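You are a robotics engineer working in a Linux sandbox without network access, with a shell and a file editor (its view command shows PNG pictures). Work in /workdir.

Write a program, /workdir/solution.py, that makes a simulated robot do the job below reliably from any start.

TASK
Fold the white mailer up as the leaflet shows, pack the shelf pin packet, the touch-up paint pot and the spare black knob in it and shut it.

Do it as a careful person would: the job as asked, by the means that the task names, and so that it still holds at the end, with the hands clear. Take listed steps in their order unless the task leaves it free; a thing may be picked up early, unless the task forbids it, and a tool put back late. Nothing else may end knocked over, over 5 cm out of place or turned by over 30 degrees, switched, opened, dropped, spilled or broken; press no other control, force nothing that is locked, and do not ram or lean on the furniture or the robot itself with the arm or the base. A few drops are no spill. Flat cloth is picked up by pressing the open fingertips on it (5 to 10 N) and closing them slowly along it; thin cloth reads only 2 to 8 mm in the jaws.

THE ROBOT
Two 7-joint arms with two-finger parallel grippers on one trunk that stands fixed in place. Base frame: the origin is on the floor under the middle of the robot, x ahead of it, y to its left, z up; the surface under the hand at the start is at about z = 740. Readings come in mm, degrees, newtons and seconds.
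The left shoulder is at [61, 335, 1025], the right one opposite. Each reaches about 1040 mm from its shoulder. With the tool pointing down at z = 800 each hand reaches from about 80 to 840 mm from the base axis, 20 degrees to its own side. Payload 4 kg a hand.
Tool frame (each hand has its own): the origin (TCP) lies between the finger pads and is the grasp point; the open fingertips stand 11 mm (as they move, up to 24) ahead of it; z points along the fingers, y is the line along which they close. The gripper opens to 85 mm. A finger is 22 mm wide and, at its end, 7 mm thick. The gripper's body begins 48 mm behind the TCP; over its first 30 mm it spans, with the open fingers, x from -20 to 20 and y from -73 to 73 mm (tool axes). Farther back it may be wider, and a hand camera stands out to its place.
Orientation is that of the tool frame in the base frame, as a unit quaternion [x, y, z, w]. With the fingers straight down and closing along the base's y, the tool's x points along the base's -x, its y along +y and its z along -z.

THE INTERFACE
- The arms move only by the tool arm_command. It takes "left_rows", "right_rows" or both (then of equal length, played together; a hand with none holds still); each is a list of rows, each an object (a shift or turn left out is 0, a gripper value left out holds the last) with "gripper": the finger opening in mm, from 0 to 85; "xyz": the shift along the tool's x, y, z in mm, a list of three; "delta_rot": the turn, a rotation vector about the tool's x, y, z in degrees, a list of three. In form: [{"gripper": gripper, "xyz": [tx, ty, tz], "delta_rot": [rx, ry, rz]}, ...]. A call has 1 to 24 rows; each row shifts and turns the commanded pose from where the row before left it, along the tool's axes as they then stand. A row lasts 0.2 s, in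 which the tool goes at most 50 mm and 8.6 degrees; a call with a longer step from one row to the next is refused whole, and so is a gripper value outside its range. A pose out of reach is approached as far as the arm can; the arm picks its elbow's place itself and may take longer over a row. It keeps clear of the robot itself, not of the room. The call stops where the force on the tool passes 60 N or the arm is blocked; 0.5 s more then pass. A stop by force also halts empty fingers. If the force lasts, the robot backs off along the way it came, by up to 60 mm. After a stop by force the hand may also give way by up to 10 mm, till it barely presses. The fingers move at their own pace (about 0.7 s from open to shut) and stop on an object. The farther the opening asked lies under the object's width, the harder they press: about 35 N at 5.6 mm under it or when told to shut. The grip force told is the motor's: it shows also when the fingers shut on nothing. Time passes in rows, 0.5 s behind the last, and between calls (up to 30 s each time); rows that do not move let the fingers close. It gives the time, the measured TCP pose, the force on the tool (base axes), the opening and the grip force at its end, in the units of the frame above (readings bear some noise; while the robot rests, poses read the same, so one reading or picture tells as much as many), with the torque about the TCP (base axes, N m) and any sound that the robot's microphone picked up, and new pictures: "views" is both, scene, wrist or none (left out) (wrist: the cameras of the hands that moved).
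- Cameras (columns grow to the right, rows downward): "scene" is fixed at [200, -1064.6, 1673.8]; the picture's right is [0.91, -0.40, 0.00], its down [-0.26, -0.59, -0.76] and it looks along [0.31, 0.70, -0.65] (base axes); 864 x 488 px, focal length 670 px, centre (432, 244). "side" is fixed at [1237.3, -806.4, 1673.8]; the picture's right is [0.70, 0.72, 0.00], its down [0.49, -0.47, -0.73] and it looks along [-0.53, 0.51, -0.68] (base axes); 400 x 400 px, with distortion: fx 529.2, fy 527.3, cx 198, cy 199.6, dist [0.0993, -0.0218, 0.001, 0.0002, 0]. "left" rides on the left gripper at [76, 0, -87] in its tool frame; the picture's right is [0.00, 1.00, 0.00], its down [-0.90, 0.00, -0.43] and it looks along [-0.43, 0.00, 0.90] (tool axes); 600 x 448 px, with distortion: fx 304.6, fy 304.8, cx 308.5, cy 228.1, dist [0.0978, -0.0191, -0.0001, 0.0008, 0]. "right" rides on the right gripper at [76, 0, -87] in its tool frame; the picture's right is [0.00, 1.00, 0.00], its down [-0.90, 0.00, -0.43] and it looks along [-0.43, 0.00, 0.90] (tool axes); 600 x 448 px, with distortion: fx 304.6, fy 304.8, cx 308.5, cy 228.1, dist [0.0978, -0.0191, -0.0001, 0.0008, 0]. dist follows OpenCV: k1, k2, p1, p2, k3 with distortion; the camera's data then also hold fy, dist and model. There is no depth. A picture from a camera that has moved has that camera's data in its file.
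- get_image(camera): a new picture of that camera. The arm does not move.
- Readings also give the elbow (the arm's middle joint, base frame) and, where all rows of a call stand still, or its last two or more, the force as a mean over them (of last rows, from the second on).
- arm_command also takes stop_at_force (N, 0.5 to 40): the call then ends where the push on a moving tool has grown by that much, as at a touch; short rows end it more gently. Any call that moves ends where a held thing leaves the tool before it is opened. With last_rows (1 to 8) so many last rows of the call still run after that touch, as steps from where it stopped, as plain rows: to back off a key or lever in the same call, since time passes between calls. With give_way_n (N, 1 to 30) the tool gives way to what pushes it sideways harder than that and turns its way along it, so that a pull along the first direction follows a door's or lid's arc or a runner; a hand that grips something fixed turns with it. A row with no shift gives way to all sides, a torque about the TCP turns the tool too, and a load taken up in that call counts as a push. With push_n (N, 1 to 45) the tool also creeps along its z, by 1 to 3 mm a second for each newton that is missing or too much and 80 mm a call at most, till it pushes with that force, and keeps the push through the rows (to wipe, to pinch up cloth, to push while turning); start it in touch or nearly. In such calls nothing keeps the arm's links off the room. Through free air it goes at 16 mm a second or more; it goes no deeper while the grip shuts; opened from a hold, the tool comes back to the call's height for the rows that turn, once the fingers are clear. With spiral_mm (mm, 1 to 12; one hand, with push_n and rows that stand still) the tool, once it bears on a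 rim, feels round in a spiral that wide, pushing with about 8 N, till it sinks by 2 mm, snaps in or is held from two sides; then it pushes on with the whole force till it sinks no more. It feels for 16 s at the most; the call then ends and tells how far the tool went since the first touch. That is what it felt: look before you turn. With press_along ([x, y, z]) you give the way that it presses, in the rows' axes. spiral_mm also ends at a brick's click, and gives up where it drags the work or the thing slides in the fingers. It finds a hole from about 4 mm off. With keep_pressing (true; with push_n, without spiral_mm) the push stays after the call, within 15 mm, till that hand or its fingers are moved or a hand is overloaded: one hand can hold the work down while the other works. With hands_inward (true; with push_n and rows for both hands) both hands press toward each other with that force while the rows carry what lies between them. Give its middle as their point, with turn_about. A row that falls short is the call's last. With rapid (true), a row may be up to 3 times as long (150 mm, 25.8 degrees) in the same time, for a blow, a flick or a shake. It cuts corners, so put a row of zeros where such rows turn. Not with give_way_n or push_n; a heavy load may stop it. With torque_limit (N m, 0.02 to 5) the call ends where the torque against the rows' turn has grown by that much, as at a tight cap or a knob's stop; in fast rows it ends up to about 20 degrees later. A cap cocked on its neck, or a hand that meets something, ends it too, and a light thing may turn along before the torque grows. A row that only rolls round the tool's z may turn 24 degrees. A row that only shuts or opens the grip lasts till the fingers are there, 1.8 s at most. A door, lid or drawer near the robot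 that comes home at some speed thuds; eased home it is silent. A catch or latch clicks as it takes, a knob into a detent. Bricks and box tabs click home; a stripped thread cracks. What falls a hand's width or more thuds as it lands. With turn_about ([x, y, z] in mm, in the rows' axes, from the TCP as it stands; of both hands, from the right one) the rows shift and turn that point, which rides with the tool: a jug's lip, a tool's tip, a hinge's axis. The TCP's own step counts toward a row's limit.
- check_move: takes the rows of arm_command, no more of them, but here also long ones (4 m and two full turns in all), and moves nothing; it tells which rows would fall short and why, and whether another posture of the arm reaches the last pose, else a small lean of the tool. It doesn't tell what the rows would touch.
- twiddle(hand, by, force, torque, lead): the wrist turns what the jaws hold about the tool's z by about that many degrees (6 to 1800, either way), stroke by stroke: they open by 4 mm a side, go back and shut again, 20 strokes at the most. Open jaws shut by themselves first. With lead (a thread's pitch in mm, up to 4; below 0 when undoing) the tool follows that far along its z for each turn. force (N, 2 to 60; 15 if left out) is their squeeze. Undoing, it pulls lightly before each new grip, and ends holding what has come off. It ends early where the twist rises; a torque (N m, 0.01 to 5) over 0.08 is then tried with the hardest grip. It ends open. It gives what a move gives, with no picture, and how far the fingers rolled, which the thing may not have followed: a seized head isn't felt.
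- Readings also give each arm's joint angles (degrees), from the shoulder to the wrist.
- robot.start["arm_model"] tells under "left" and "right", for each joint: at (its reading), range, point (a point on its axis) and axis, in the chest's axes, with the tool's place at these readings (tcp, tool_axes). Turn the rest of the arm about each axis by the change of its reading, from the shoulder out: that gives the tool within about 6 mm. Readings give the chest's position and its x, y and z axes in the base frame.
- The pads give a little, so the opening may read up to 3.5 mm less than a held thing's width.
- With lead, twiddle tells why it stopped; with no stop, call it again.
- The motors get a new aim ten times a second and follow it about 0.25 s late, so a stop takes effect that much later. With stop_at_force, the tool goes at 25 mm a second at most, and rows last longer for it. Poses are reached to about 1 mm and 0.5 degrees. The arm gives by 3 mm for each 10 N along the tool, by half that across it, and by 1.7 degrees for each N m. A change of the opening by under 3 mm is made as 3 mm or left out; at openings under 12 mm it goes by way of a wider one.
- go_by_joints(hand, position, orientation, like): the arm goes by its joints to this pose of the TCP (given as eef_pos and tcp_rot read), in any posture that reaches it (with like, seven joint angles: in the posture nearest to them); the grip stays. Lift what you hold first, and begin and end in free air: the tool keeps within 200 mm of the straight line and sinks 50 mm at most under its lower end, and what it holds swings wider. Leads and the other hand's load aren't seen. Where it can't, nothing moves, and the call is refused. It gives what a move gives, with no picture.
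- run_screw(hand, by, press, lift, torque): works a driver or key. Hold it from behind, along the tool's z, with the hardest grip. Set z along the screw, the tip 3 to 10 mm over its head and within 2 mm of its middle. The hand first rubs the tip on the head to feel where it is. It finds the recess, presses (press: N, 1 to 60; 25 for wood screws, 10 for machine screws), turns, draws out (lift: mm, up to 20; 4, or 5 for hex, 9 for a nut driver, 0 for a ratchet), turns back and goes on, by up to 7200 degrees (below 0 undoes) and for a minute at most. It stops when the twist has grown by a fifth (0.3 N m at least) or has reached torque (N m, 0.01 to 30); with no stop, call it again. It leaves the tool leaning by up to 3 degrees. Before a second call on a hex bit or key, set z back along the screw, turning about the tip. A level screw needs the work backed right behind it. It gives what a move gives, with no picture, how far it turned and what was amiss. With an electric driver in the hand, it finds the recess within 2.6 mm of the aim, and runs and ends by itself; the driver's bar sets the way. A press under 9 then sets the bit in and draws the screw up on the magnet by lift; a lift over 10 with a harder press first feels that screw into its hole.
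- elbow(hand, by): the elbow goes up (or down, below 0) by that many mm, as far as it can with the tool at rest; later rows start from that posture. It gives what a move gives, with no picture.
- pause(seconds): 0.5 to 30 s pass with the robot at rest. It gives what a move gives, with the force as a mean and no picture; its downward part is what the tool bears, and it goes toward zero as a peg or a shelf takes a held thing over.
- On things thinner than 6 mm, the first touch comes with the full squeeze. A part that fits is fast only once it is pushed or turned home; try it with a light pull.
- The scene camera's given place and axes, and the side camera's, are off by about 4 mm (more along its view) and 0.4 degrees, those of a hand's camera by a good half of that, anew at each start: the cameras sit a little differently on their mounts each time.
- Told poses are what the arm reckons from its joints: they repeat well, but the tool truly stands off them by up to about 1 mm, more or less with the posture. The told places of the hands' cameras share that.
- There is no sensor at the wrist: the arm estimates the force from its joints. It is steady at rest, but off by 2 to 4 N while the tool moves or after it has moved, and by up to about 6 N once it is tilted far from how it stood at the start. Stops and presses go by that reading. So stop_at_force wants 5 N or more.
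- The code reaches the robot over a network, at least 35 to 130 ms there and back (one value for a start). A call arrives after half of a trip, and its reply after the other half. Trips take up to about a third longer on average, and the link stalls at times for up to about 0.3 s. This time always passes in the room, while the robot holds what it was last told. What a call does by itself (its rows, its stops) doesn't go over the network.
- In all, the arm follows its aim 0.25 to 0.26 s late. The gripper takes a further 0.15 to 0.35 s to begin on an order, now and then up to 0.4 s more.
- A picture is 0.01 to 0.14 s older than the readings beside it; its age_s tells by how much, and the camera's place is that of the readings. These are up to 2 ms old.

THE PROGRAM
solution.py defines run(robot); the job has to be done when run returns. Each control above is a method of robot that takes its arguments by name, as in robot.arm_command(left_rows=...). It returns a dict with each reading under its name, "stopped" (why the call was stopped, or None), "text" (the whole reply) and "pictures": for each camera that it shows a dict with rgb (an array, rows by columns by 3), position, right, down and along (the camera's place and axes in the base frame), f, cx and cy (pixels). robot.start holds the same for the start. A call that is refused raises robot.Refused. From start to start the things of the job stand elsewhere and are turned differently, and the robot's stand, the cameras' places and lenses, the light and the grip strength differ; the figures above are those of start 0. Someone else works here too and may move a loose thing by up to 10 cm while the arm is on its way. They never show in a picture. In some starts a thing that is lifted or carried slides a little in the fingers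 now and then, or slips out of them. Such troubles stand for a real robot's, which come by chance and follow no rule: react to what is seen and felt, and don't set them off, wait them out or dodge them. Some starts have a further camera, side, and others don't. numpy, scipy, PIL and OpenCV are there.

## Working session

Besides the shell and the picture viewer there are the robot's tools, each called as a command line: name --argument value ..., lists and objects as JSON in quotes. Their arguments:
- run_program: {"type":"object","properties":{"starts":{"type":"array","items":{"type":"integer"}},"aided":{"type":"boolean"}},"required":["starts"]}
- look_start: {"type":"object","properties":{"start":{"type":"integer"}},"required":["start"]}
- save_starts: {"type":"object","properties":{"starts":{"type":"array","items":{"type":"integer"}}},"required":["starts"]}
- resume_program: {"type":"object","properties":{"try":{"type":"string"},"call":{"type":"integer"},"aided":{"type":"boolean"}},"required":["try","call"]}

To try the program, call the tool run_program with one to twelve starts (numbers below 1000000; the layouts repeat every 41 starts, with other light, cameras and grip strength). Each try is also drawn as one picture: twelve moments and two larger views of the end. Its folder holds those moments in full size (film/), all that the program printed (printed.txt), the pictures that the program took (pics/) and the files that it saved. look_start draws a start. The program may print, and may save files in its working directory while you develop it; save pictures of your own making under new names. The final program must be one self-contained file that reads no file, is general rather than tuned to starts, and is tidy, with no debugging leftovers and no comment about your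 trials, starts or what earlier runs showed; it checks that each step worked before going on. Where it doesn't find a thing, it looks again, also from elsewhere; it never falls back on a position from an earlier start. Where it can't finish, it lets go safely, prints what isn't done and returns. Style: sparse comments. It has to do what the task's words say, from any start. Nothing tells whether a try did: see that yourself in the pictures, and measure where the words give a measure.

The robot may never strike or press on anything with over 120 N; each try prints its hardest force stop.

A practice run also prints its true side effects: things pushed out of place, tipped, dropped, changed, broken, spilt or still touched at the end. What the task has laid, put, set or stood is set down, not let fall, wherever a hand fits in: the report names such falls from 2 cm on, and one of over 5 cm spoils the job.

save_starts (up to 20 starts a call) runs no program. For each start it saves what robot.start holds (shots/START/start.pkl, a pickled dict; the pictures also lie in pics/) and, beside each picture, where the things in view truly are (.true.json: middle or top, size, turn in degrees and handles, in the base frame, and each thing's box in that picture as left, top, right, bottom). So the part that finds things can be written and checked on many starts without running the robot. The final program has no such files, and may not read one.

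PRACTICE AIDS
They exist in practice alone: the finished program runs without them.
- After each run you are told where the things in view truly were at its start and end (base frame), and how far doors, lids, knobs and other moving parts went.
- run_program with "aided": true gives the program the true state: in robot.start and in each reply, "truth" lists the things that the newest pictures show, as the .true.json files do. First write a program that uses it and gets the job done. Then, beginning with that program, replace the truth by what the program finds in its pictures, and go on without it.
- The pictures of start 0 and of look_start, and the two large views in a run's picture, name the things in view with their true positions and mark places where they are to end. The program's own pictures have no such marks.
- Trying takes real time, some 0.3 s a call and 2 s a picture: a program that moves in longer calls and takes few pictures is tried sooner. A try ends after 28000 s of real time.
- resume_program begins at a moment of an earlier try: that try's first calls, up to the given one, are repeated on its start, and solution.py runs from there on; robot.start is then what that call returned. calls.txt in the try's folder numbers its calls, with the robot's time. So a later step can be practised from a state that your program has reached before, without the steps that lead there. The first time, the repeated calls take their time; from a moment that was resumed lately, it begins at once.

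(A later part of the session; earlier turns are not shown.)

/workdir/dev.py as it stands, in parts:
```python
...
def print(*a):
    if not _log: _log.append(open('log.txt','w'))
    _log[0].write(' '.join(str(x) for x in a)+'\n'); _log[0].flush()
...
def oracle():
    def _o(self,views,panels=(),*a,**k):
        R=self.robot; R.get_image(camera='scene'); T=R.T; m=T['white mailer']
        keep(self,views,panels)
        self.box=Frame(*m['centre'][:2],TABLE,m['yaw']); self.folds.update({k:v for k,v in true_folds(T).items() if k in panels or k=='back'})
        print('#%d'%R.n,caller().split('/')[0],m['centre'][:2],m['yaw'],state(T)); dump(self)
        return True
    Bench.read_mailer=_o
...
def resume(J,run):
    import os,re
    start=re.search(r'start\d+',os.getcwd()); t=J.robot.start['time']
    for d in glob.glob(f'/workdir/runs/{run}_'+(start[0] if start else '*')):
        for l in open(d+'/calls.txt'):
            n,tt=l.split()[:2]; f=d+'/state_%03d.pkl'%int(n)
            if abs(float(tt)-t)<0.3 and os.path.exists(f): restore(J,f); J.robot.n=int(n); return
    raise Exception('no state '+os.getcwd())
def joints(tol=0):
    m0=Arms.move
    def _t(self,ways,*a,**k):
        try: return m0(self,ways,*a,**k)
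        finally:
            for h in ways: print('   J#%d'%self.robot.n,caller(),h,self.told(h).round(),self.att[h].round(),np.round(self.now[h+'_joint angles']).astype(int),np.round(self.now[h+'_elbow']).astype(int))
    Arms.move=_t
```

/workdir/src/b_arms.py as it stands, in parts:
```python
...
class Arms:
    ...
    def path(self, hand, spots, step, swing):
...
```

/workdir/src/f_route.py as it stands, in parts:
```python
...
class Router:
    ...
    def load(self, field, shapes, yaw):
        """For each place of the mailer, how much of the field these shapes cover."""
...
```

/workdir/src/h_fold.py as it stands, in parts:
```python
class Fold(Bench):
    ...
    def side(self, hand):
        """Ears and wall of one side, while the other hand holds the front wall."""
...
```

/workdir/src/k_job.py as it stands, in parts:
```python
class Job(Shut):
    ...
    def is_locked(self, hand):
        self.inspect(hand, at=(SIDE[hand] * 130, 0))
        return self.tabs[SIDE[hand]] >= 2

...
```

```bash
cd /workdir; cat src/e_things.py src/i_pack.py src/j_shut.py src/k_job.py
```

```text
PACKET, POT, KNOB = 'shelf pin packet', 'paint pot', 'black knob'


def rings(*levels):
    return np.array([radius * heading(a) + z * UP for radius, z in levels for a in range(0, 360, 20)])


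SOLIDS = {PACKET: np.array([(x, y, z) for x in (-26, 26) for y in (-18, 18) for z in (0, 20)], float),
          POT: rings((17, 0), (18, 30)), KNOB: rings((10, 0), (15, 17), (15, 25))}
RADIUS = {PACKET: 30, POT: 18, KNOB: 15}


def likeness(view, name, hidden):
    """From -1 to 1: yellow for the packet, colourless for the other two."""
    r, g, b = np.moveaxis(view.rgb, -1, 0)
    if name == PACKET:
        like = np.minimum((g - 1.27 * b) / (g + 0.1) / 0.1 - 2, (r - 0.75 * g) / 0.05)
    else:
        like = 3 - (np.maximum(r, g) - b) / (r + b + 0.15) / 0.035
    return np.clip(like, -1, 1) * view.seen * (1 - hidden)


def match_thing(views, likes, name, frame):
    """Slides the thing to where it covers most of its colour. Returns its frame and how well it fits, up to 1."""
    def tally(place, margin=0):
        solid = Frame(*place[:2], TABLE, place[2]).out(SOLIDS[name])
        covers = [view.cover([solid]) for view in views]
        if margin:
            covers = [cv2.dilate(c, np.ones((margin, margin), np.uint8)) - c for c in covers]
        return sum(cv2.mean(like, c)[0] * cv2.countNonZero(c) for like, c in zip(likes, covers)), covers

    place = vec(*frame.origin[:2], frame.yaw)
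    ways = np.diag([1, 1, 3])[:3 if name == PACKET else 2]
    if name == PACKET:
        place = max((vec(*place[:2], yaw) for yaw in range(0, 180, 15)), key=lambda p: tally(p)[0])
    best = tally(place)[0]
    for step in (4, 4, 2, 2, 1, 1, 0.5):
        for trial in np.vstack([ways, -ways]) * step:
            score = tally(place + trial)[0]
            if score > best:
                best, place = score, place + trial
    means = []
    for margin in (0, 9):
        score, covers = tally(place, margin)
        means.append(score / max(sum(cv2.mean(abs(like), c)[0] * cv2.countNonZero(c) for like, c in zip(likes, covers)), 150))
    return Frame(*place[:2], TABLE, place[2]), (means[0] - means[1]) / 2


def find_things(views, names, mailer, table):
    """The frames of those of the named things that the views show on the table."""
    hidden = [cv2.dilate(view.cover(mailer), np.ones((5, 5), np.uint8)) for view in views]
    found = {}
    for kind in ([n for n in names if n == PACKET], [n for n in names if n != PACKET]):
        if not kind:
            continue
        likes = [likeness(view, kind[0], h) for view, h in zip(views, hidden)]
        seen = sum(view.read(like, view.project(table.cells + 18 * UP)) for view, like in zip(views, likes))
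        size = RADIUS[kind[-1]] / table.cell
        score = cv2.GaussianBlur(seen, (0, 0), 0.5 * size) - cv2.GaussianBlur(seen, (0, 0), 1.4 * size)
        score *= (table.inside > 0) & (table.cloth > 0) & (table.standing > 0)
        fits = []
        for k in range(len(kind) + 3):
            _, top, _, (i, j) = cv2.minMaxLoc(score)
            cv2.circle(score, (i, j), int(1.8 * size), 0, -1)
            if top > 0.25:
                fits += [(*match_thing(views, likes, name, Frame(*table.cells[j, i], 0)), name) for name in kind]
        for frame, quality, name in sorted(fits, key=lambda fit: -fit[1]):
            apart = all(np.linalg.norm(frame.origin - other.origin) > 25 for other in found.values())
            if quality > 0.55 and apart and name not in found:
                found[name] = frame
    return found


class Table:
    """Distance maps of the table top: inward from its rim, and outward from cloth and from what stands on it."""
    cell = 4

    def __init__(self, views, mailer):
        y, x = np.meshgrid(np.arange(-760, 480, self.cell), np.arange(200, 1000, self.cell))
        self.cells = np.stack([x, y, 0 * x + TABLE], -1).astype(float)
        brown, green, card, seen = np.zeros((4, *x.shape))
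        for view in views:
            r, g, b = np.moveaxis(view.rgb + 0.01, -1, 0)
            uv = view.project(self.cells)
            bare = view.seen * (1 - view.cover(mailer))
            brown += view.read(bare * (abs(r / g - 1.31) < 0.08) * (abs(g / b - 1.28) < 0.12) * (r > 0.3), uv)
            green += view.read(bare * (g > 1.12 * r) * (g > b), uv)
            card += view.read(view.seen - bare, uv)
            seen += view.read(bare, uv)
        top = self.hull(ndimage.binary_opening(brown > np.maximum(0.5, 0.4 * seen), iterations=3))
        cloth = self.hull(ndimage.binary_opening(ndimage.binary_closing(green > 0.5, iterations=2), iterations=3))
        self.inside = -self.distance(top)
        self.near = np.percentile([x[column, 0].min() for column in top.T if column.any()], 30)
        beyond = (self.inside < 0) & (x > self.near + 330)
        taken = (self.inside > 0) & (brown < 0.5) & (card < 0.5) & (x > self.near + 330) | beyond
        self.cloth = self.distance(cloth)
        self.standing = self.distance(ndimage.binary_opening(taken & ~cloth, iterations=9))

    @staticmethod
    def hull(mask):
        parts, count = ndimage.label(mask)
        sizes = np.bincount(parts.ravel())
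        points = np.argwhere(mask & (sizes[parts] > 250))[:, ::-1]
        out = np.zeros(mask.shape, np.uint8)
        if len(points):
            cv2.fillConvexPoly(out, cv2.convexHull(points.astype(np.int32)), 1)
        return out > 0

    def distance(self, mask):
        if not mask.any():
            return np.full(mask.shape, 1000.0)
        return self.cell * (ndimage.distance_transform_edt(~mask) - ndimage.distance_transform_edt(mask))

    def at(self, field, points):
        index = (np.asarray(points)[..., :2] - self.cells[0, 0, :2]) / self.cell
        return ndimage.map_coordinates(field, np.moveaxis(index, -1, 0), order=1, mode='nearest')


# How each thing is held: the hand's lean, the height of the hold, its depth on the pads, and its place in the box.
HOLDS = {PACKET: (25, 11.5, 5, (0, 23)), POT: (12, 20, 8, (-23, -21)), KNOB: (12, 20, 8, (25, -21))}


def hand_points(opening):
    """Points on the outside of the hand (tool frame)."""
    half = opening / 2
    sections = [(0, -11, 11, half + 11), (22, -11, 11, half + 13), (48, -18, 18, half + 32), (89, -20, 20, 75),
                (107, -55, 100, 45), (145, -55, 100, 45), (230, -50, 50, 50)]
    return np.array([(x, y, fingertip(opening) - back) for back, low, high, wide in sections
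                     for x in np.linspace(low, high, 4) for y in np.linspace(-wide, wide, 7)])


class Hold:
    """A way for the left hand to hold a thing."""

    def __init__(self, name, width, lean):
        self.name, self.width, self.lean = name, width, lean
        self.opening = width + 24

    def spot(self, place, bearing, up=0, grip=None):
        _, height, depth, _ = HOLDS[self.name]
        return Spot(place + (height + up) * UP, aim(bearing, bearing, self.lean), vec(0, 0, fingertip(self.width) - depth), grip)


class Pack(Fold):
    load = None

    def turn_box(self):
        """Turns the box by its lid till its front faces the things."""
        near = self.table.near
        wishes = (near + 110, near + 130, 600), (-330, -120, -70), [(patch(-150, 150, -140, 60), 1, 0)]
        frames = self.router().way(self.box, 180, *wishes)

        def at(frame, z=158, grip=None):
            return frame.spot([0, 57.5, z], aim(180), TIP, grip)

        self.travel({'left': self.aside('left')})
        self.travel({'right': at(self.box, 270, 50)})
        self.go('right', at(self.box, 240))
        self.go('right', at(self.box), step=15)
        self.pinch('right', at(self.box))
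        self.box = frames[-1]
        self.go('right', *map(at, frames), step=15, swing=5, carrying=True)
        self.go('right', at(self.box, grip=24))
        self.go('right', at(self.box, 260), step=20)
        self.park('right')

    def outside(self):
        return [name for name in SOLIDS if name not in self.packed]

    def seek(self, name):
        """Looks where the thing was last seen, then farther round."""
        places = [self.things[name].origin] if name in self.things else []
        views = []
        for place, height in [(p, 330) for p in places] + [(vec(x, y), 450) for y in (120, -120) for x in (500, 720)]:
            views.append(self.look('left', place, None, height))
            found = find_things(views[-2:], self.outside(), self.mailer(), self.table)
            self.things.update(found)
            if name in found:
                return
        raise Failed(f'the {name} was not found')

    def room(self, hold, place, bearing):
        """How far the hand keeps from the box, the leaflet and the other things, and from the end of its reach."""
        spot = hold.spot(place, bearing)
        points = spot.place_of(hand_points(hold.opening))
        x, y, z = self.box.into(points).T
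        gaps = [np.max([abs(x) - 92, abs(y) - 62, z - np.where(y > -5, 230, 65)], 0), self.table.at(self.table.standing, points)]
        for other in self.outside():
            if other != hold.name and other in self.things:
                gaps.append(np.maximum(np.hypot(*(points - self.things[other].origin).T[:2]) - RADIUS[other], z - 32))
        arm = np.linalg.norm(stretch('left', spot))
        return min(np.min(gaps), REACH + 22 - arm, arm - 270)

    def choose_hold(self, name):
        """The roomiest hold; a thing too far off for the usual lean gets a flatter one."""
        frame = self.things[name]
        if name == PACKET:
            ways = [(frame.yaw + 90 * k, (36, 52)[k % 2]) for k in range(4)]
        else:
            ways = [(bearing, 2 * RADIUS[name]) for bearing in range(0, 360, 15)]

        def merit(option):
            hold, bearing = option
            roll = unwound('left', aim(bearing))[0]
            return min(self.room(hold, frame.origin, bearing), 20) - 0.01 * abs(roll - 450) - 0.6 * (hold.lean - HOLDS[name][0])

        return max(((Hold(name, width, lean), bearing) for bearing, width in ways for lean in (HOLDS[name][0], 38)), key=merit)

    def hover(self, name):
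        """Brings the open hand over the thing, and follows it if it has been moved."""
        for _ in range(4):
            self.seek(name)
            for _ in range(3):
                (hold, bearing), last = self.choose_hold(name), self.things[name]
                self.travel({'left': hold.spot(last.origin, bearing, 70, hold.opening)})
                view = self.view('left')
                frame, quality = match_thing([view], [likeness(view, name, view.cover(self.mailer()))], name, last)
                if quality < 0.55:
                    break
                self.things[name] = frame
                swing = wrap(4 * (frame.yaw - last.yaw)) / 4
                if np.linalg.norm(frame.origin - last.origin) < 8 and abs(swing) < 10:
                    return hold, bearing + swing
        raise Failed(f'the {name} did not stay in view')

    def pick(self, name):
        hold, bearing = self.hover(name)
        place = self.things[name].origin
        self.go('left', hold.spot(place, bearing, 36))
        if self.go('left', hold.spot(place, bearing), step=5, stop_at_force=14):
            raise Failed(f'the fingers landed on something beside the {name}')
        self.go('left', hold.spot(place, bearing, grip=hold.width - 8))
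        if self.arms.width('left') < hold.width - 6.5:
            self.go('left', hold.spot(place, bearing, grip=0))
        if self.arms.width('left') < 15:
            raise Failed(f'the {name} is not between the fingers')
        self.load = hold, place, bearing
        self.go('left', hold.spot(place, bearing, 15), hold.spot(place, bearing, 36), step=8, carrying=True)

    def set_down(self, place, bearing, up):
        """Carries the load at this height to a place, lowers it and lets go."""
        hold, width = self.load[0], self.arms.width('left')
        self.go('left', hold.spot(place, bearing, up), step=20, swing=6, carrying=True)
        self.go('left', hold.spot(place, bearing, -1), step=5, stop_at_force=10, carrying=True)
        self.load = None
        self.go('left', self.arms.shifted('left', 0, width + 10))
        self.go('left', self.arms.shifted('left', UP * 25), self.arms.shifted('left', UP * 90), step=12)

    def stow(self, name):
        self.pick(name)
        hold, place, bearing = self.load
        if hold.lean != HOLDS[name][0]:
            nearer = [place + (SHOULDER['left'] - place) * (1, 1, 0) * 0.2 + 30 * k * EY for k in (0, -1, 1, -2, 2, -3, 3)]
            place = max(nearer, key=lambda p: min(self.room(hold, p, bearing), 30, self.table.at(self.table.inside, [p])[0] - 20))
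            self.things[name] = Frame(*place, 0)
            self.set_down(place, bearing, 36)
            return self.stow(name)
        porch, front = self.box.out([0, -125, 0]), self.box.yaw - 90
        self.go('left', hold.spot(porch, bearing, 36), hold.spot(porch, bearing, 76), hold.spot(porch, front, 76),
                step=20, swing=6, carrying=True)
        self.set_down(self.box.out([*HOLDS[name][3], 3]), front, 73)
        self.go('left', hold.spot(porch, front, 130))


def on_tuck(lid, tuck, along, off=0):
    """Y and Z of a point on the tuck flap, at these folds of lid and flap."""
    return (56.5 - 109.6 * sind(lid) - along * sind(lid + tuck) + off * cosd(lid + tuck),
            60.6 + 109.6 * cosd(lid) + along * cosd(lid + tuck) + off * sind(lid + tuck))


class Shut(Pack):
    def backstop(self):
        """The open right hand pushes the box square and within the left hand's reach, and stays against its back."""
        x, y, _ = self.box.origin
        end = Frame(x, max(-80, 392 - math.sqrt(635 ** 2 - (x - 61) ** 2), y + 10), TABLE, 180)
        start, att, point = Frame(x, y, TABLE, 180), aim(90, 90, 42), vec(-11, 0, fingertip(76))
        self.travel({'right': start.spot([0, 190, 240], att, point, 76), 'left': self.aside('left')})
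        self.go('right', start.spot([0, 90, 42], att, point))
        self.go('right', end.spot([0, 58, 42], att, point), step=8)
        self.box = end

    def crease_tuck(self):
        def at(tuck, along=14, grip=None):
            return self.box.spot([0, *on_tuck(0, tuck, along)], aim(180, 270, tuck), TIP, grip)

        self.travel({'left': at(0, 95, 50)})
        self.go('left', at(0), step=10)
        self.pinch('left', at(0))
        self.go('left', *[at(tuck) for tuck in np.linspace(0, 80, 17)], carrying=True)
        self.folds['tuck'] = 44
        self.arms.wait(7)
        self.go('left', at(62), at(44), carrying=True)
        self.go('left', at(44, grip=30))
        self.go('left', at(44, 90), step=15)

    def tuck_in(self):
        """One finger draws the lid down by its flap, steers the flap behind the front wall and presses it home."""
        S, opening = self.box.spot, 58
        att, point = aim(180, 270, 6), vec(0, -opening / 2, fingertip(opening))

        def at(lid, tuck, along, clear=0):
            y, z = on_tuck(lid, tuck, along, 1.5 + max(0, 7.5 * cosd(lid + tuck - 6)) + clear)
            return S([0, y + np.interp(tuck, [50, 110], [0, 8]), z], att, point, opening)

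        self.go('left', at(0, 44, 100), at(0, 20, 75), at(0, 44, 28, 20))
        self.folds.update(lid=90, tuck=90)
        self.go('left', *[at(*stage) for stage in ((0, 44, 28), (4, 58, 28), (14, 68, 29), (28, 76, 30), (42, 86, 31))], step=6)
        self.go('left', *[at(*stage) for stage in ((52, 100, 32), (57, 110, 31), (63, 110, 29), (69, 108, 26), (75, 104, 22))], step=4)
        self.go('left', S([0, -57, 63], att, point), step=3)
        self.lift('left', 40)
        self.go('left', S([0, -40, 110], aim(180), grip=SHUT))
        self.go('left', S([0, -40, 57], aim(180)), step=5)
        self.arms.wait(3)
        self.lift('left', 100)

    def shut(self):
        self.backstop()
        if self.folds['tuck'] < 25:
            self.crease_tuck()
        self.tuck_in()
        self.go('right', self.arms.shifted('right', -30 * EY), self.arms.shifted('right', vec(0, -90, 90)), step=15)
        self.park('right')


class Job(Shut):
    def retreat(self):
        """Puts back what is carried, lets go of the card and takes both hands away."""
        for hand in HANDS:
            self.arms.adopt(hand)
        if self.load and self.arms.width('left') > 15:
            _, place, bearing = self.load
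            self.lift('left', 30)
            self.set_down(place, bearing, 76)
        self.load = None
        for hand in HANDS:
            if self.arms.told(hand)[2] < TABLE + 240:
                self.go(hand, self.arms.shifted(hand, 0, min(self.arms.width(hand) + 14, 85)))
                self.go(hand, reachable(hand, self.arms.shifted(hand, -90 * matrix(self.arms.att[hand])[:, 2])), step=15)
        self.park(*HANDS)

    def stands(self, hand, panel, least, at):
        self.inspect(hand, panel, at=at)
        return self.folds[panel] >= least

    def is_locked(self, hand):
        self.inspect(hand, at=(SIDE[hand] * 130, 0))
        return self.tabs[SIDE[hand]] >= 2

    def is_packed(self, name):
        self.inspect('left', at=(0, -60), height=330)
        self.packed.add(name)
        return True

    def steps(self):
        """What is to be done, the action, and its check."""
        yield 'raise the front wall', self.front_wall, partial(self.stands, 'right', 'front', 72, (0, 110))
        yield 'raise the back wall', self.back_wall, partial(self.stands, 'left', 'back', 78, (0, -110))
        for hand in ('right', 'left'):
            yield f'lock the side wall on the {hand}', partial(self.side, hand), partial(self.is_locked, hand)
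        for hand in ('left', 'right'):
            yield f'fold the lid wing on the {hand}', partial(self.wing, hand), partial(
                self.stands, hand, ('wing', SIDE[hand]), 80, (SIDE[hand] * 130, -20))
        yield 'turn the box', self.turn_box, lambda: self.inspect('left', at=(0, -60), height=330) and abs(wrap(self.box.yaw - 180)) < 15
        for name in SOLIDS:
            yield f'pack the {name}', partial(self.stow, name), partial(self.is_packed, name)
        yield 'shut the lid', self.shut, partial(self.stands, 'left', 'lid', 82, (0, -120))

    def achieve(self, action, check):
        for _ in range(4):
            try:
                action()
            except (Failed, self.robot.Refused) as trouble:
                print('Trying again:', trouble)
                self.retreat()
            if check():
                return
        raise Failed('it did not hold')
```

```bash
cd /workdir; cat dev.py; cat solution.py; cat kin.py; cat L LL R M; cat pv.py; ls runs | tail -30; ls tmp
```

```text
import glob,pickle
for f in sorted(glob.glob('/workdir/src/[a-z]_*.py')): exec(compile(open(f).read(),f,'exec'),globals())
np.set_printoptions(suppress=True,linewidth=200,precision=1)
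_log=[]
def print(*a):
    if not _log: _log.append(open('log.txt','w'))
    _log[0].write(' '.join(str(x) for x in a)+'\n'); _log[0].flush()
SKIP=('time:','left_','right_','chest ','left joints','right joints','stops so far','truth')
import traceback
def caller(): return '/'.join([f.name for f in traceback.extract_stack() if '/src/' in f.filename and f.name not in('go','move','note','<lambda>')][-2:])
class Spy:
    def __init__(s,r): s._r=r; s.start=r.start; s.Refused=r.Refused; s.n=0; s.T={}
    def __getattr__(s,k):
        f=getattr(s._r,k)
        def g(*a,**kw):
            r=f(*a,**kw); s.n+=1
            if k=='get_image':
                t=r.get('truth'); t=t['things'] if isinstance(t,dict) else t
                for x in t or []: s.T[x['name']]=x
            elif k!='check_move':
                ex=[l[:130].replace('the held thing left the tool; the commanded pose is now the measured one','left tool').replace(' hand out of reach, approached as far as the arm can',' REACH') for l in r['text'].split('\n') if l and not l.startswith(SKIP)]
                if ex and not (kw.get('stop_at_force') and r['stopped']) and not(len(ex)==1 and 'left tool' in ex[0]): print('   note #%d'%s.n,caller(),ex)
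            return r
        return g
SHORT={'right':'R','left':'L','front':'f','back':'b','ear':'e','outer':'o','inner':'i','wall':'w','top':'t','lid':'lid','wing':'wing','tuck':'tuck','flap':''}
_seen={}
def state(T):
    new={n:t['now'] for n,t in sorted(T.items()) if 'now' in t and abs(t['now']-_seen.get(n,0))>2.5}; _seen.update(new)
    return ' '.join(f"{''.join(SHORT[w] for w in n.split()[2:])}={v:.0f}" for n,v in new.items())
def truth(robot,cams=('scene','side'),tag=''):
    for c in cams:
        try: robot.get_image(camera=c)
        except robot.Refused: continue
    m=robot.T.get('white mailer',{}); print('#%d'%robot.n,tag,'box',m.get('centre'),m.get('yaw'),m.get('tilt') or '',state(robot.T))
def show(A,B,tag='',point=TIP,j=False):
    print('   ',tag,*[f"{h[0]} {B.into(A.where(h,point))} F{A.force(h)@B.axes} w{A.width(h):.0f}"+(f" j{np.round(A.now[h+'_joint angles']).astype(int)}" if j else '') for h in HANDS])
_move=Arms.move
def _m(self,ways,*a,**k):
    r=_move(self,ways,*a,**k)
    for h in ways:
        e=self.where(h)-self.told(h); F=np.linalg.norm(self.force(h))
        if np.linalg.norm(e)>6.5 and F<5 and 'back_off' not in caller() or F>38: print('   lag #%d'%self.robot.n,caller(),h,e,round(F),np.round(self.now[h+'_joint angles']).astype(int))
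    return r
Arms.move=_m
_fit=fit_mailer; LAST={}
def fit_mailer(*a,**k):
    r=_fit(*a,**k); LAST['share']=r[2]; return r
def nm(k): return k if isinstance(k,str) else k[0][0]+''.join('-+'[int(v>0)] for v in k[1:])
def dump(self):
    pickle.dump({k:v for k,v in self.__dict__.items() if k not in('robot','arms')},open('state_%03d.pkl'%self.robot.n,'wb'))
def restore(J,f): J.__dict__.update(pickle.load(open(f,'rb')))
def report(self,tag,panels=()):
    m=self.robot.T.get('white mailer'); B=self.box
    print('#%d'%self.robot.n,tag,f"{B.origin[0]:.0f},{B.origin[1]:.0f},{wrap(B.yaw):.0f} q{LAST['share']:.2f}",*[f'{nm(k)}={self.folds[k]:.0f}' for k in panels],
          *(['| err',vec(*(B.origin[:2]-m['centre'][:2]),wrap(B.yaw-m['yaw'])),state(self.robot.T)] if m else []))
    dump(self)
_read=Bench.read_mailer
def _r(self,views,panels=(),*a,**k):
    keep(self,views,panels)
    r=_read(self,views,panels,*a,**k); report(self,caller().split('/')[0]+('' if r else ' NOT FOUND'),panels); return r
Bench.read_mailer=_r; KEEP=0
_sv=Bench.survey
def _s(self):
    _sv(self); report(self,'survey near %d'%self.table.near); print('   ',{n:f.origin[:2].round() for n,f in self.things.items()})
Bench.survey=_s
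TN={'front':'front wall','back':'back wall','lid':'lid','tuck':'tuck flap'}
for _s,_n in((1,'right'),(-1,'left')):
    TN.update({('outer',_s):_n+' outer wall',('top',_s):_n+' wall top',('inner',_s):_n+' inner wall',('wing',_s):_n+' lid wing',('ear',_s,-1):_n+' front ear',('ear',_s,1):_n+' back ear'})
def true_folds(T): return {k:T['white mailer '+n]['now'] for k,n in TN.items() if 'white mailer '+n in T}
def oracle():
    def _o(self,views,panels=(),*a,**k):
        R=self.robot; R.get_image(camera='scene'); T=R.T; m=T['white mailer']
        keep(self,views,panels)
        self.box=Frame(*m['centre'][:2],TABLE,m['yaw']); self.folds.update({k:v for k,v in true_folds(T).items() if k in panels or k=='back'})
        print('#%d'%R.n,caller().split('/')[0],m['centre'][:2],m['yaw'],state(T)); dump(self)
        return True
    Bench.read_mailer=_o
def keep(self,views,panels):
    import copy
    V=[copy.copy(v) for v in views]
    for v in V: v.rgb=v.rgb.astype(np.float16); v.pale=None
    pickle.dump(dict(views=V,box=self.box,folds=dict(self.folds),panels=panels,T=dict(self.robot.T),table=self.table,things=self.things,packed=self.packed),open('read_%03d.pkl'%self.robot.n,'wb'))
def drive(robot,first=0,state=None,last=99,tries=None):
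    robot=Spy(robot); J=Job(robot)
    try:
        if state: restore(J,'/workdir/runs/'+state+'.pkl'); robot.n=int(state[-3:])
        else: J.settle_arms(); J.survey()
        for k,(what,action,check) in enumerate(J.steps()):
            if first<=k<=last:
                if tries==1:
                    action()
                    if not check(): print('CHECK FAILED',k,what); return
                else: J.achieve(action,check)
        J.park(*HANDS); print('DONE',robot.n)
    except Exception: print(traceback.format_exc()[-600:])
def trace(*names,tol=1.0):
    m0=Arms.move; last={}
    def _t(self,ways,*a,**k):
        r=m0(self,ways,*a,**k); R=self.robot
        R.get_image(camera='scene'); f=true_folds(R.T)
        if any(abs(f[n]-last.get(n,1e9))>tol for n in names if n in f):
            last.update(f); fr=[x for x in traceback.extract_stack() if '/src/' in x.filename and x.name not in('go','move','<lambda>')][-1]
            print('   T#%d'%R.n,fr.name,fr.lineno,'t%.0f'%self.now['time'],state(R.T),*[f'{h[0]}{np.linalg.norm(self.force(h)):.0f}N' for h in HANDS])
        return r
    Arms.move=_t
def stepwise(fn_name,keys=('lid','tuck'),cams=('scene','side')):
    g0=Bench.go
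    def _g(self,hand,*spots,**o):
        if fn_name not in [f.name for f in traceback.extract_stack()]: return g0(self,hand,*spots,**o)
        ln=[f for f in traceback.extract_stack() if f.name==fn_name][-1].lineno
        for s in spots:
            r=g0(self,hand,s,**o); R=self.robot
            for c in cams:
                try: R.get_image(camera=c)
                except R.Refused: pass
            f=true_folds(R.T); m=R.T.get('white mailer',{'centre':(0,0,0),'yaw':0}); B=self.box
            print('  S#%d'%R.n,ln,'pt',B.into(self.arms.where(hand,s.point)),'F',(self.arms.force(hand)@B.axes).round(),'box',B.into(m['centre']),'%.0f'%wrap(m['yaw']-B.yaw),m.get('tilt') or '',*[f'{nm(k)}={f[k]:.0f}' for k in keys if k in f])
        return r
    Bench.go=_g
def resume(J,run):
    import os,re
    start=re.search(r'start\d+',os.getcwd()); t=J.robot.start['time']
    for d in glob.glob(f'/workdir/runs/{run}_'+(start[0] if start else '*')):
        for l in open(d+'/calls.txt'):
            n,tt=l.split()[:2]; f=d+'/state_%03d.pkl'%int(n)
            if abs(float(tt)-t)<0.3 and os.path.exists(f): restore(J,f); J.robot.n=int(n); return
    raise Exception('no state '+os.getcwd())
def joints(tol=0):
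    m0=Arms.move
    def _t(self,ways,*a,**k):
        try: return m0(self,ways,*a,**k)
        finally:
            for h in ways: print('   J#%d'%self.robot.n,caller(),h,self.told(h).round(),self.att[h].round(),np.round(self.now[h+'_joint angles']).astype(int),np.round(self.now[h+'_elbow']).astype(int))
    Arms.move=_t
import sys; sys.path.insert(0,'/workdir'); import dev
def run(robot):
    dev.oracle(); dev.joints(); R=dev.Spy(robot); J=dev.Job(R); dev.resume(J,'073')
    for h in dev.HANDS: dev.print(h,robot.start[h+'_joint angles'],robot.start[h+'_elbow'])
    try: J.side('left')
    except Exception as e: dev.print(e)
import pickle,numpy as np
from scipy.spatial.transform import Rotation as Ro
M=pickle.load(open('/workdir/shots/5/start.pkl','rb'))['arm_model']
def fk(h,q):
    m=M[h]; R=np.eye(3); t=np.zeros(3); P=[];Ax=[]
    for p,a,q0,qi in zip(m['point'],m['axis'],m['at'],q):
        p=np.array(p);a=np.array(a); P.append(R@p+t); Ax.append(R@a)
        r=Ro.from_rotvec(a*np.radians(qi-q0)).as_matrix(); t=t+R@(p-r@p); R=R@r
    c=np.array([0,0,1024.7])
    return R@m['tcp']+t+c,R@np.array(m['tool_axes']).T,np.array(P)+c,np.array(Ax)
def ik(h,q,p,R,like=None,n=200):
    q=np.array(q,float)
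    for i in range(n):
        p0,R0,P,Ax=fk(h,q)
        e=np.r_[(p-p0)/300,Ro.from_matrix(R@R0.T).as_rotvec()]
        J=np.vstack([np.cross(Ax,p0-P).T/300,Ax.T])
        Ji=J.T@np.linalg.inv(J@J.T+1e-4*np.eye(6))
        d=Ji@e
        if like is not None: d+=0.1*(np.eye(7)-Ji@J)@(np.radians(like-q)*[1,1,1,1,1,1,0])
        q+=np.degrees(np.clip(d,-.2,.2))
    return q,np.linalg.norm(e)
if __name__=='__main__':
    from dev import matrix,aim
    np.set_printoptions(precision=0,suppress=True)
    for h,y in(('left',230),('right',-230),('right',-330)):
        q,e=ik(h,M[h]['at'],np.array([440,y,1080.]),matrix(aim(180)),like=np.array([-15,20,-45,85,15,80,140]))
        print(h,q,e,fk(h,q)[2][3])
#!/bin/bash
cat $(ls -d /workdir/runs/* | tail -${1:-1} | head -1)/log.txt
#!/bin/bash
n=$(ls /workdir/runs | tail -1 | cut -c1-3); n=${1:-$n}
for d in /workdir/runs/${n}_*; do echo "== $(basename $d)"; cat $d/log.txt; done
#!/bin/sh
cd /workdir; PYTHONPATH=/workdir:$PYTHONPATH exec python "$@"
#!/usr/bin/env python
import sys,glob,os
from PIL import Image,ImageDraw
a=sys.argv[1:]; cols=3; sc=0.6; crop=None
while a and a[0].startswith('-') and a[0][1].isalpha():
    if a[0]=='-c': cols=int(a[1])
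    if a[0]=='-s': sc=float(a[1])
    if a[0]=='-b': crop=tuple(map(int,a[1].split(',')))
    a=a[2:]
fs=[]
for p in a: fs+=sorted(glob.glob(p))
ims=[Image.open(f).convert('RGB') for f in fs]
if crop: ims=[i.crop(crop) for i in ims]
ims=[i.resize((int(i.width*sc),int(i.height*sc)),Image.LANCZOS) for i in ims]
w=max(i.width for i in ims);h=max(i.height for i in ims)
M=Image.new('RGB',(w*min(cols,len(ims)),h*((len(ims)+cols-1)//cols)))
for k,(i,f) in enumerate(zip(ims,fs)):
    ImageDraw.Draw(i).text((2,2),f.replace('runs/','').replace('pics/','')[:-4],fill=(255,0,0)); M.paste(i,(k%cols*w,k//cols*h))
M.save('/workdir/tmp/m.png'); print(len(ims),M.size)
import sys; sys.path.insert(0,'/workdir')
import dev
from dev import *
import builtins; print=builtins.print
import pickle,glob
from PIL import Image
class FA(Arms):
    def __init__(s,now): s.now=now
def load(d):
    err={h:np.zeros(6) for h in HANDS}; V=[];T={}
    for h,r,now in pickle.load(open(d+'/views.pkl','rb')):
        V.append(View(h,r['pictures'][h],FA(now),err))
        t=r.get('truth'); t=t['things'] if isinstance(t,dict) else t
        for x in t or []: T[x['name']]=x
    return V,T,err
def save(ims,cols,name='tmp/m.png'):
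    ims=[np.clip(i*255,0,255).astype(np.uint8) if i.dtype!=np.uint8 else i for i in ims]
    ims=[np.dstack([i]*3) if i.ndim==2 else i for i in ims]
    h=max(i.shape[0] for i in ims); w=max(i.shape[1] for i in ims)
    M=np.zeros((h*((len(ims)+cols-1)//cols),w*min(cols,len(ims)),3),np.uint8)
    for k,i in enumerate(ims): M[k//cols*h:k//cols*h+i.shape[0],k%cols*w:k%cols*w+i.shape[1]]=i
    Image.fromarray(M).save(name)
050_start0
051_start0
052_start0
053_start0
054_start0
055_start0
056_start0
056_start7
057_start0
058_start0
059_start0
060_start0
061_start0
062_start0
063_start0
064_start0
065_start0
066_start0
067_start0
068_start12
068_start3
068_start7
069_start3
070_start7
071_start7
072_start7
073_start12
073_start3
073_start7
074_start7
m.png
m2.png
old_fold.py
t1.py
t2.py
t3.py
t4.py
t5.py
t6.py
t7.py
```

```bash
cd /workdir; ./LL 073; ./LL 074; python - <<'E'
import pickle
M=pickle.load(open('/workdir/shots/5/start.pkl','rb'))['arm_model']
import pprint; pprint.pprint(M,width=200)
E
```

```text
== 073_start12
#15 survey near 332 475,-110,-79 q0.99 | err [ 1.8  1.  -0.4] 
    {'shelf pin packet': array([476., 166.]), 'paint pot': array([380., 192.]), 'black knob': array([712., 192.])}
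#25 lay_out [489.0, -74.0] -122.0 
#36 lay_out [475.0, -22.0] -169.0 
#45 lay_out [497.0, -45.0] -180.0 
   note #57 front_wall/push_wall ['stopped in row 8 (right hand): the force on the tool passed its limit at 60 N (the readings are from after the stop); the commande']
~~~~~~^^^^^^^^^^^^^^^^^^^^^^^^^^^^^^^^^^^^^^^^^^^^^^^^^^^^^^^^^^^^^^^^^^^^^^^^^^^^^^^^^^^^^^^^^^^^^^^
  File "/workdir/src/g_bench.py", line 17, in go
    return self.arms.move({hand: list(spots)}, **options)
           ~~~~~~~~~~~~~~^^^^^^^^^^^^^^^^^^^^^^^^^^^^^^^^
  File "/workdir/dev.py", line 39, in _m
    r=_move(self,ways,*a,**k)
  File "/workdir/src/b_arms.py", line 113, in move
    raise Failed(self.now['stopped'])
dev.Failed: stopped in row 8 (right hand): the force on the tool passed its limit at 60 N (the readings are from after the stop); the commanded pose is now the measured one

== 073_start3
#15 survey near 332 547,-241,-148 q0.97 | err [ 0.1 -1.6 -0.5] 
    {'shelf pin packet': array([611.,  50.]), 'paint pot': array([422.,  46.]), 'black knob': array([426., -18.])}
#26 lay_out [515.0, -163.0] 180.0 
#35 lay_out [525.0, -161.0] -180.0 
#57 stands [526.0, -146.0] -180.0 fw=89 Rfe=-22
#69 back_wall [520.0, -135.0] -180.0 
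#95 stands [526.0, -110.0] -178.0 bw=88 Rbe=-14
#106 side [512.0, -217.0] 90.0 bw=82 Lfe=-22
#124 side [512.0, -217.0] 90.0 bw=75 Lbe=90 Lfe=93
   note #144 side/lock_wall ['heard: click, click']
#158 is_locked [512.0, -215.0] 90.0 bw=88 Lfe=90 Liw=85 Low=90 Lwt=94
#168 side [422.0, -333.0] 90.0 
#186 side [422.0, -332.0] 90.0 Rbe=96 Rfe=94
   note #205 side/lock_wall ['heard: click, click', 'stopped in row 10 (left hand): left tool']
#221 is_locked [420.0, -332.0] 90.0 Rbe=90 Rfe=90 Riw=86 Row=90 Rwt=93
#240 stands [419.0, -332.0] 90.0 Rlidwing=95
#259 stands [418.0, -332.0] 90.0 Llidwing=95
   note #270 inspect/travel ['right REACH: row 3 (row 3: joint 1 at its end (1 is at the shoulder); short by 29.0 ']
aw - 180)) < 15
                                                 ~~~~~~~~~~~~^^^^^^^^^^^^^^^^^^^^^^^^^^^^^^^^^
  File "/workdir/src/g_bench.py", line 114, in inspect
    self.travel({OTHER[hand]: self.aside(OTHER[hand])})
    ~~~~~~~~~~~^^^^^^^^^^^^^^^^^^^^^^^^^^^^^^^^^^^^^^^^
  File "/workdir/src/g_bench.py", line 40, in travel
    self.arms.move(routes)
    ~~~~~~~~~~~~~~^^^^^^^^
  File "/workdir/dev.py", line 39, in _m
    r=_move(self,ways,*a,**k)
  File "/workdir/src/b_arms.py", line 125, in move
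    raise Failed(f'out of reach of the {h} hand')
dev.Failed: out of reach of the right hand

== 073_start7
#15 survey near 380 516,-158,-66 q0.98 | err [-0.5 -1.  -0.4] 
    {'shelf pin packet': array([598.,  99.]), 'paint pot': array([481.,  96.]), 'black knob': array([716.,  57.])}
#26 lay_out [529.0, -155.0] -110.0 
#37 lay_out [515.0, -141.0] -155.0 
#47 lay_out [542.0, -125.0] 180.0 
#66 stands [542.0, -111.0] -180.0 fw=89 Rfe=-22
   lag #82 back_wall/push_wall right [ 0.  -5.9 14.9] 40 [ -23   53  -46  108    8   25 -104]
#92 stands [546.0, -103.0] -179.0 bw=97 fw=77 lid=4 Rbe=-36
#103 side [505.0, -162.0] 90.0 bw=91 fw=90 Lfe=-22
#121 side [505.0, -162.0] 90.0 bw=85 Lbe=93 Lfe=95
   note #145 side/lock_wall ['heard: click, click']
#154 is_locked [505.0, -162.0] 90.0 bw=88 Lbe=90 Lfe=90 Liw=88 Llidwing=-3 Low=90 Lwt=92
   note #161 look/travel ['left REACH: row 10 (row 10: joint 6, 7 at its end (1 is at the shoulder); short by 1']
^^^^^^^^^^^^^^^^^^^^^^^^^^^^^
  File "/workdir/src/g_bench.py", line 67, in look
    self.travel({hand: reachable(hand, Spot(eye, aim(bearing, bearing + 180, 20), CAMERA, SHUT))})
    ~~~~~~~~~~~^^^^^^^^^^^^^^^^^^^^^^^^^^^^^^^^^^^^^^^^^^^^^^^^^^^^^^^^^^^^^^^^^^^^^^^^^^^^^^^^^^^
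  File "/workdir/src/g_bench.py", line 40, in travel
    self.arms.move(routes)
    ~~~~~~~~~~~~~~^^^^^^^^
  File "/workdir/dev.py", line 39, in _m
    r=_move(self,ways,*a,**k)
  File "/workdir/src/b_arms.py", line 125, in move
    raise Failed(f'out of reach of the {h} hand')
dev.Failed: out of reach of the left hand

== 074_start7
left [33.1, 10.2, 33.4, 97.8, 164.0, -74.2, -175.4] [129.1, 293.0, 1438.0]
right [-86.9, 21.9, -116.2, 119.1, 34.7, 56.8, -43.8] [53.9, -482.0, 1416.8]
   J#155 side/travel left [ 430.  238. 1020.] [360. -10.   0.] [  33   10   34   98  164  -74 -175] [ 129  293 1438]
   J#156 take_front_wall/travel right [ 568. -279.  879.] [90. 35. -0.] [-50  81 -98  84  53  78  55] [ 319 -654 1097]
   J#157 side/take_front_wall right [ 568. -227.  805.] [90. 35. -0.] [-46  86 -92  90  60  69  50] [ 345 -638 1059]
   J#158 side/take_front_wall right [ 568. -204.  772.] [90. 35. -0.] [-44  88 -89  91  63  64  48] [ 357 -628 1044]
   J#159 take_front_wall/pinch right [ 562. -204.  772.] [90. 35. -0.] [-44  89 -90  93  64  64  47] [ 353 -631 1041]
   J#160 side/slide right [ 548. -306.  772.] [90. 35. -0.] [-55  90 -92  90  61  72  59] [ 293 -680 1031]
   note #161 look/travel ['left REACH: row 10 (row 10: joint 6, 7 at its end (1 is at the shoulder); short by 1']
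   J#161 look/travel left [ 394.  -63. 1012.] [360.  -1. -17.] [  91   77  135   87  101 -118 -176] [  69  -81 1116]
out of reach of the left hand
{'left': {'at': [-10.14, 30.54, -43.16, 85.24, 21.37, 72.62, 144.56],
          'axis': [[0.0, 0.0, -1.0], [-0.176, 0.9844, 0.0], [0.5001, 0.0894, 0.8613], [0.4516, 0.8218, -0.3476], [0.7778, -0.5534, -0.2978], [0.5798, 0.8147, 0.0004], [0.001, -0.0002, -1.0]],
          'point': [[60.0, 330.0, -128.4], [59.1, 335.3, 0.0], [163.2, 360.4, 181.2], [265.5, 374.0, 364.6], [424.7, 253.4, 304.8], [507.0, 194.6, 273.2], [507.1, 194.4, 105.8]],
          'range': [[-175.0, 175.0], [-126.0, 126.0], [-175.0, 175.0], [2.0, 145.0], [-175.0, 175.0], [-117.0, 117.0], [-175.0, 175.0]],
          'slides': [False, False, False, False, False, False, False],
          'tcp': [507.2, 194.4, -36.3],
          'tool_axes': [[-1.0, 0.0, -0.001], [0.0, 1.0, -0.0002], [0.001, -0.0002, -1.0]]},
 'right': {'at': [-15.9, 30.92, -50.6, 85.19, 24.24, 75.27, 143.13],
           'axis': [[0.0, 0.0, 1.0], [0.274, 0.9617, 0.0], [-0.4941, 0.1408, -0.8579], [-0.4636, 0.7921, 0.397], [-0.7743, -0.58, 0.2531], [-0.5996, 0.8003, -0.0003], [-0.0012, -0.0006, 1.0]],
           'point': [[60.0, -330.0, -128.4], [58.5, -335.2, 0.0], [160.7, -370.9, 180.5], [261.7, -395.5, 363.5], [420.2, -269.5, 313.3], [502.1, -208.0, 286.5], [502.2, -207.7, 119.0]],
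           'range': [[-175.0, 175.0], [-126.0, 126.0], [-175.0, 175.0], [2.0, 145.0], [-175.0, 175.0], [-117.0, 117.0], [-175.0, 175.0]],
           'slides': [False, False, False, False, False, False, False],
           'tcp': [502.3, -207.7, -23.0],
           'tool_axes': [[-1.0, 0.0005, -0.0012], [0.0005, 1.0, 0.0006], [0.0012, 0.0006, -1.0]]}}
```

```bash
cd /workdir; cat > solution.py <<'E'
import sys; sys.path.insert(0,'/workdir'); import dev
def run(robot):
    dev.oracle(); dev.joints(); R=dev.Spy(robot); J=dev.Job(R); dev.resume(J,'073')
    for h in dev.HANDS: dev.print(h,robot.start[h+'_joint angles'],robot.start[h+'_elbow'])
    try: J.side('right'); J.is_locked('right')
    except Exception as e: dev.print(e)
E
```

```text
(no output)
```

resume_program --try "073_start7" --call 92 --aided true

```text
start 7: the program ran to its end; ended at 394 s after 63 calls; force stops 0; side effects: none; picture: runs/075_start7/film.png
truly, at the start (base frame, mm): white mailer middle [517.0, -157.0, 741.0], turned -66.0 degrees; shelf pin packet middle [599.0, 99.0, 750.0], turned -136.0 degrees; white mailer inside top [521.0, -156.0, 743.0], turned -66.0 degrees; touch-up paint pot middle [482.0, 98.0, 755.0], turned -117.0 degrees; spare black knob middle [714.0, 56.0, 752.0], turned -31.0 degrees; white mailer right wall top middle [578.0, -295.0, 741.0], turned to 0.0 degrees (shut 90.0, open 0.0); white mailer right inner wall middle [591.0, -325.0, 741.0], turned to 0.0 degrees (shut 90.0, open 0.0); white mailer right outer wall middle [565.0, -265.0, 741.0], turned to -0.0 degrees (shut 90.0, open 0.0); white mailer right front ear middle [484.0, -292.0, 741.0], turned to -0.0 degrees (shut 90.0, open 0.0); white mailer right back ear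 middle [639.0, -224.0, 741.0], turned to 0.0 degrees (shut 90.0, open 0.0); white mailer front wall middle [439.0, -192.0, 741.0], turned to 0.0 degrees (shut 90.0, open 0.0); white mailer left inner wall middle [444.0, 10.0, 741.0], turned to 0.0 degrees (shut 90.0, open 0.0); white mailer left back ear middle [551.0, -23.0, 741.0], turned to 0.0 degrees (shut 90.0, open 0.0); white mailer left wall top middle [457.0, -19.0, 741.0], turned to 0.0 degrees (shut 90.0, open 0.0); white mailer back wall middle [596.0, -123.0, 741.0], turned to -0.0 degrees (shut 90.0, open 0.0); white mailer left lid wing middle [635.0, 2.0, 741.0], turned to 0.0 degrees (shut 90.0, open 0.0)
truly, at the end (base frame, mm): white mailer middle [504.0, -162.0, 741.0], turned 90.0 degrees; shelf pin packet middle [599.0, 99.0, 750.0], turned -136.0 degrees; white mailer inside top [500.0, -162.0, 743.0], turned 90.0 degrees; touch-up paint pot middle [482.0, 98.0, 755.0], turned -117.0 degrees; spare black knob middle [714.0, 56.0, 752.0], turned -31.0 degrees; white mailer tuck flap middle [448.0, -162.0, 936.0], turned to 0.9 degrees (shut 90.0, open 0.0); white mailer left lid wing middle [446.0, -261.0, 856.0], turned to -2.9 degrees (shut 90.0, open 0.0); white mailer lid middle [447.0, -162.0, 855.0], turned to 2.4 degrees (shut 90.0, open 0.0); white mailer left wall top middle [505.0, -248.0, 800.0], turned to 91.2 degrees (shut 90.0, open 0.0); white mailer left back ear middle [472.0, -248.0, 770.0], turned to 89.5 degrees (shut 90.0, open 0.0); white mailer left outer wall middle [505.0, -251.0, 771.0], turned to 89.5 degrees (shut 90.0, open 0.0); white mailer left inner wall middle [505.0, -244.0, 771.0], turned to 88.1 degrees (shut 90.0, open 0.0); white mailer right lid wing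 middle [447.0, -64.0, 856.0], turned to 0.3 degrees (shut 90.0, open 0.0); white mailer back wall middle [447.0, -162.0, 771.0], turned to 88.3 degrees (shut 90.0, open 0.0); white mailer left front ear middle [536.0, -247.0, 770.0], turned to 89.5 degrees (shut 90.0, open 0.0); white mailer front wall middle [561.0, -162.0, 771.0], turned to 90.1 degrees (shut 90.0, open 0.0)
truly, parts that move: white mailer right wall top turns from 90 (shut) to 0 (open) degrees: 0 at the start, -0.4 to 1.9 on the way, 1.2 at the end; white mailer right inner wall turns from 90 (shut) to 0 (open) degrees: 0 at the start, 0 to 1.6 on the way, 1.6 at the end; white mailer right outer wall turns from 90 (shut) to 0 (open) degrees: -0 at the start, -0.2 to 4.6 on the way, 0.8 at the end; white mailer right front ear turns from 90 (shut) to 0 (open) degrees: -0 at the start, -42.9 to 0.2 on the way, -21.6 at the end; white mailer right back ear turns from 90 (shut) to 0 (open) degrees: 0 at the start, -65 to 0.3 on the way, -36 at the end; white mailer front wall turns from 90 (shut) to 0 (open) degrees: 0 at the start, 0 to 150.4 on the way, 90.1 at the end; white mailer left inner wall turns from 90 (shut) to 0 (open) degrees: 0 at the start, 0 to 108.7 on the way, 88.1 at the end; white mailer left back ear turns from 90 (shut) to 0 (open) degrees: 0 at the start, -65 to 157.6 on the way, 89.5 at the end
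```

```bash
cd /workdir; ./L | grep -v -E "lock_wall|roll_in/ease" | cut -c1-170
```

```text
left [30.5, 20.0, -29.1, 90.8, 29.8, 63.4, -68.9] [185.1, 264.0, 1421.0]
right [-75.6, 48.5, -92.8, 83.4, 39.1, 94.5, -12.2] [125.9, -634.0, 1307.8]
   J#93 side/travel right [ 430. -503. 1020.] [ 0. 10.  0.] [-75  48 -93  84  38  94 -13] [ 126 -631 1312]
   J#94 take_front_wall/travel left [428. -42. 879.] [361.   1. -35.] [  56   31  -11  109   61   44 -114] [ 182  155 1388]
   J#95 side/take_front_wall left [480. -41. 805.] [361.   1. -35.] [  55   41   -5  107   72   34 -122] [ 221  109 1344]
   J#96 side/take_front_wall left [503. -40. 772.] [361.   1. -35.] [  54   45   -3  106   77   32 -126] [ 242   92 1320]
   J#97 take_front_wall/pinch left [503. -47. 772.] [361.   1. -35.] [  54   46   -4  104   76   32 -124] [ 242   90 1318]
   J#99 side/slide left [ 560. -122.  772.] [270. -35.  -0.] [ 17  57 -20  80 151 -32 -93] [ 396  233 1258]
   J#100 look/travel right [ 399. -314. 1010.] [  0.  -0. -20.] [ -88   26 -117  120   38   60  -44] [  53 -509 1406]
#103 side [505.0, -163.0] 90.0 bw=91 fw=90 Lfe=-22 lid=4 Rbe=-36 Rfe=-22
   J#104 fold_flap/travel right [ 611. -313.  858.] [-70.  39.  14.] [-35  72 -57  51  14  90 -72] [ 382 -564 1162]
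   J#105 side/fold_flap right [ 611. -283.  758.] [-70.  39.  14.] [-33  79 -56  55  18  80 -71] [ 400 -564 1108]
   J#107 side/fold_flap right [ 538. -221.  758.] [-110.   39.  -14.] [-47  64 -51 112   7  15 -99] [ 311 -608 1217]
   J#109 side/fold_flap right [ 535. -271.  758.] [-83.  42.   5.] [-47  71 -56  89  15  52 -82] [ 325 -625 1167]
   J#110 side/fold_flap right [ 535. -351.  818.] [-83.  42.   5.] [-54  67 -58  81  14  67 -78] [ 282 -646 1194]
   J#111 fold_flap/travel right [ 399. -313.  858.] [-110.   39.  -14.] [-78  48 -62 127  -2  31 -84] [ 114 -632 1313]
   J#112 side/fold_flap right [ 399. -283.  758.] [-110.   39.  -14.] [-66  60 -49 132   2  11 -80] [ 199 -666 1236]
   J#114 side/fold_flap right [ 469. -219.  758.] [-70.  39.  14.] [-40  67 -52  95  12  52 -74] [ 349 -587 1191]
   J#116 side/fold_flap right [ 475. -271.  758.] [-97.  42.  -5.] [-54  63 -50 110   6  31 -81] [ 272 -637 1220]
   J#117 side/fold_flap right [ 475. -351.  818.] [-97.  42.  -5.] [-64  58 -54 103   5  48 -78] [ 208 -653 1251]
   J#118 look/travel right [ 400. -313. 1010.] [  0.  -0. -20.] [ -95   21 -118  120   32   55  -37] [  33 -473 1420]
#121 side [505.0, -163.0] 90.0 bw=85 Lbe=93 Lfe=94
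   J#122 set_lid/travel right [ 440. -363.  962.] [-88.  45.  -5.] [-76  48 -68  99  -2  66 -72] [ 125 -630 1313]
   J#123 side/set_lid right [ 440. -303.  902.] [-88.  45.  -5.] [-70  51 -65 109  -1  51 -73] [ 163 -635 1296]
   J#124 side/set_lid right [ 440. -263.  862.] [-88.  45.  -5.] [-64  53 -61 115   0  40 -74] [ 200 -634 1280]
   J#125 set_lid/pinch right [ 440. -263.  862.] [-88.  45.  -5.] [-64  53 -61 115   0  40 -74] [ 201 -633 1281]
   J#126 side/set_lid right [ 434. -263.  862.] [-104.   44.  -17.] [-71  52 -63 127  -7  22 -76] [ 158 -641 1291]
   J#127 side/set_lid right [ 436. -263.  862.] [-98.  45. -13.] [-69  52 -63 122  -3  29 -77] [ 172 -641 1285]
   J#128 side/set_lid right [ 440. -363.  962.] [-88.  45.  -5.] [-76  48 -68  99  -1  66 -73] [ 123 -633 1310]
   J#129 roll_in/travel right [ 505. -412.  846.] [ 0. 45. -0.] [-69  79 -81  83  32  76  -4] [ 200 -717 1112]
   J#130 side/roll_in left [ 560. -116.  787.] [270. -43.  -0.] [  7  59 -29  84 146 -28 -82] [ 417  291 1245]
   J#131 side/roll_in right [ 505. -407.  758.] [ 0. 45. -0.] [-68  86 -76  84  38  70  -1] [ 209 -722 1057]
   J#132 side/roll_in right [ 505. -359.  758.] [ 0. 45. -0.] [-66  86 -76  90  39  64  -6] [ 224 -716 1064]
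   J#133 side/roll_in left [ 560. -122.  772.] [270. -35.  -0.] [ 17  57 -19  80 149 -32 -91] [ 396  232 1258]
   J#148 press/back_off right [ 505. -248.  833.] [0. 0. 0.] [-24  46 -58 100  45  61 -50] [ 332 -461 1318]
   J#149 side/let_go left [ 560. -122.  772.] [270. -35.  -0.] [ 18  56 -18  80 149 -32 -92] [ 395  230 1259]
   J#150 side/let_go left [560. -36. 895.] [270. -35.  -0.] [  9  42 -18  84 151 -46 -92] [ 336  292 1341]
   J#151 inspect/travel left [ 430.  237. 1020.] [360. -10.   0.] [  34   10   35   98  164  -74 -176] [ 129  291 1438]
   J#152 look/travel right [ 400. -293. 1010.] [  0.  -0. -20.] [ -89   21 -118  120   34   56  -43] [  47 -477 1419]
#155 is_locked [504.0, -162.0] 90.0 bw=88 Lbe=90 Lfe=90 Liw=88 Llidwing=-3 Low=90 Lwt=91
```

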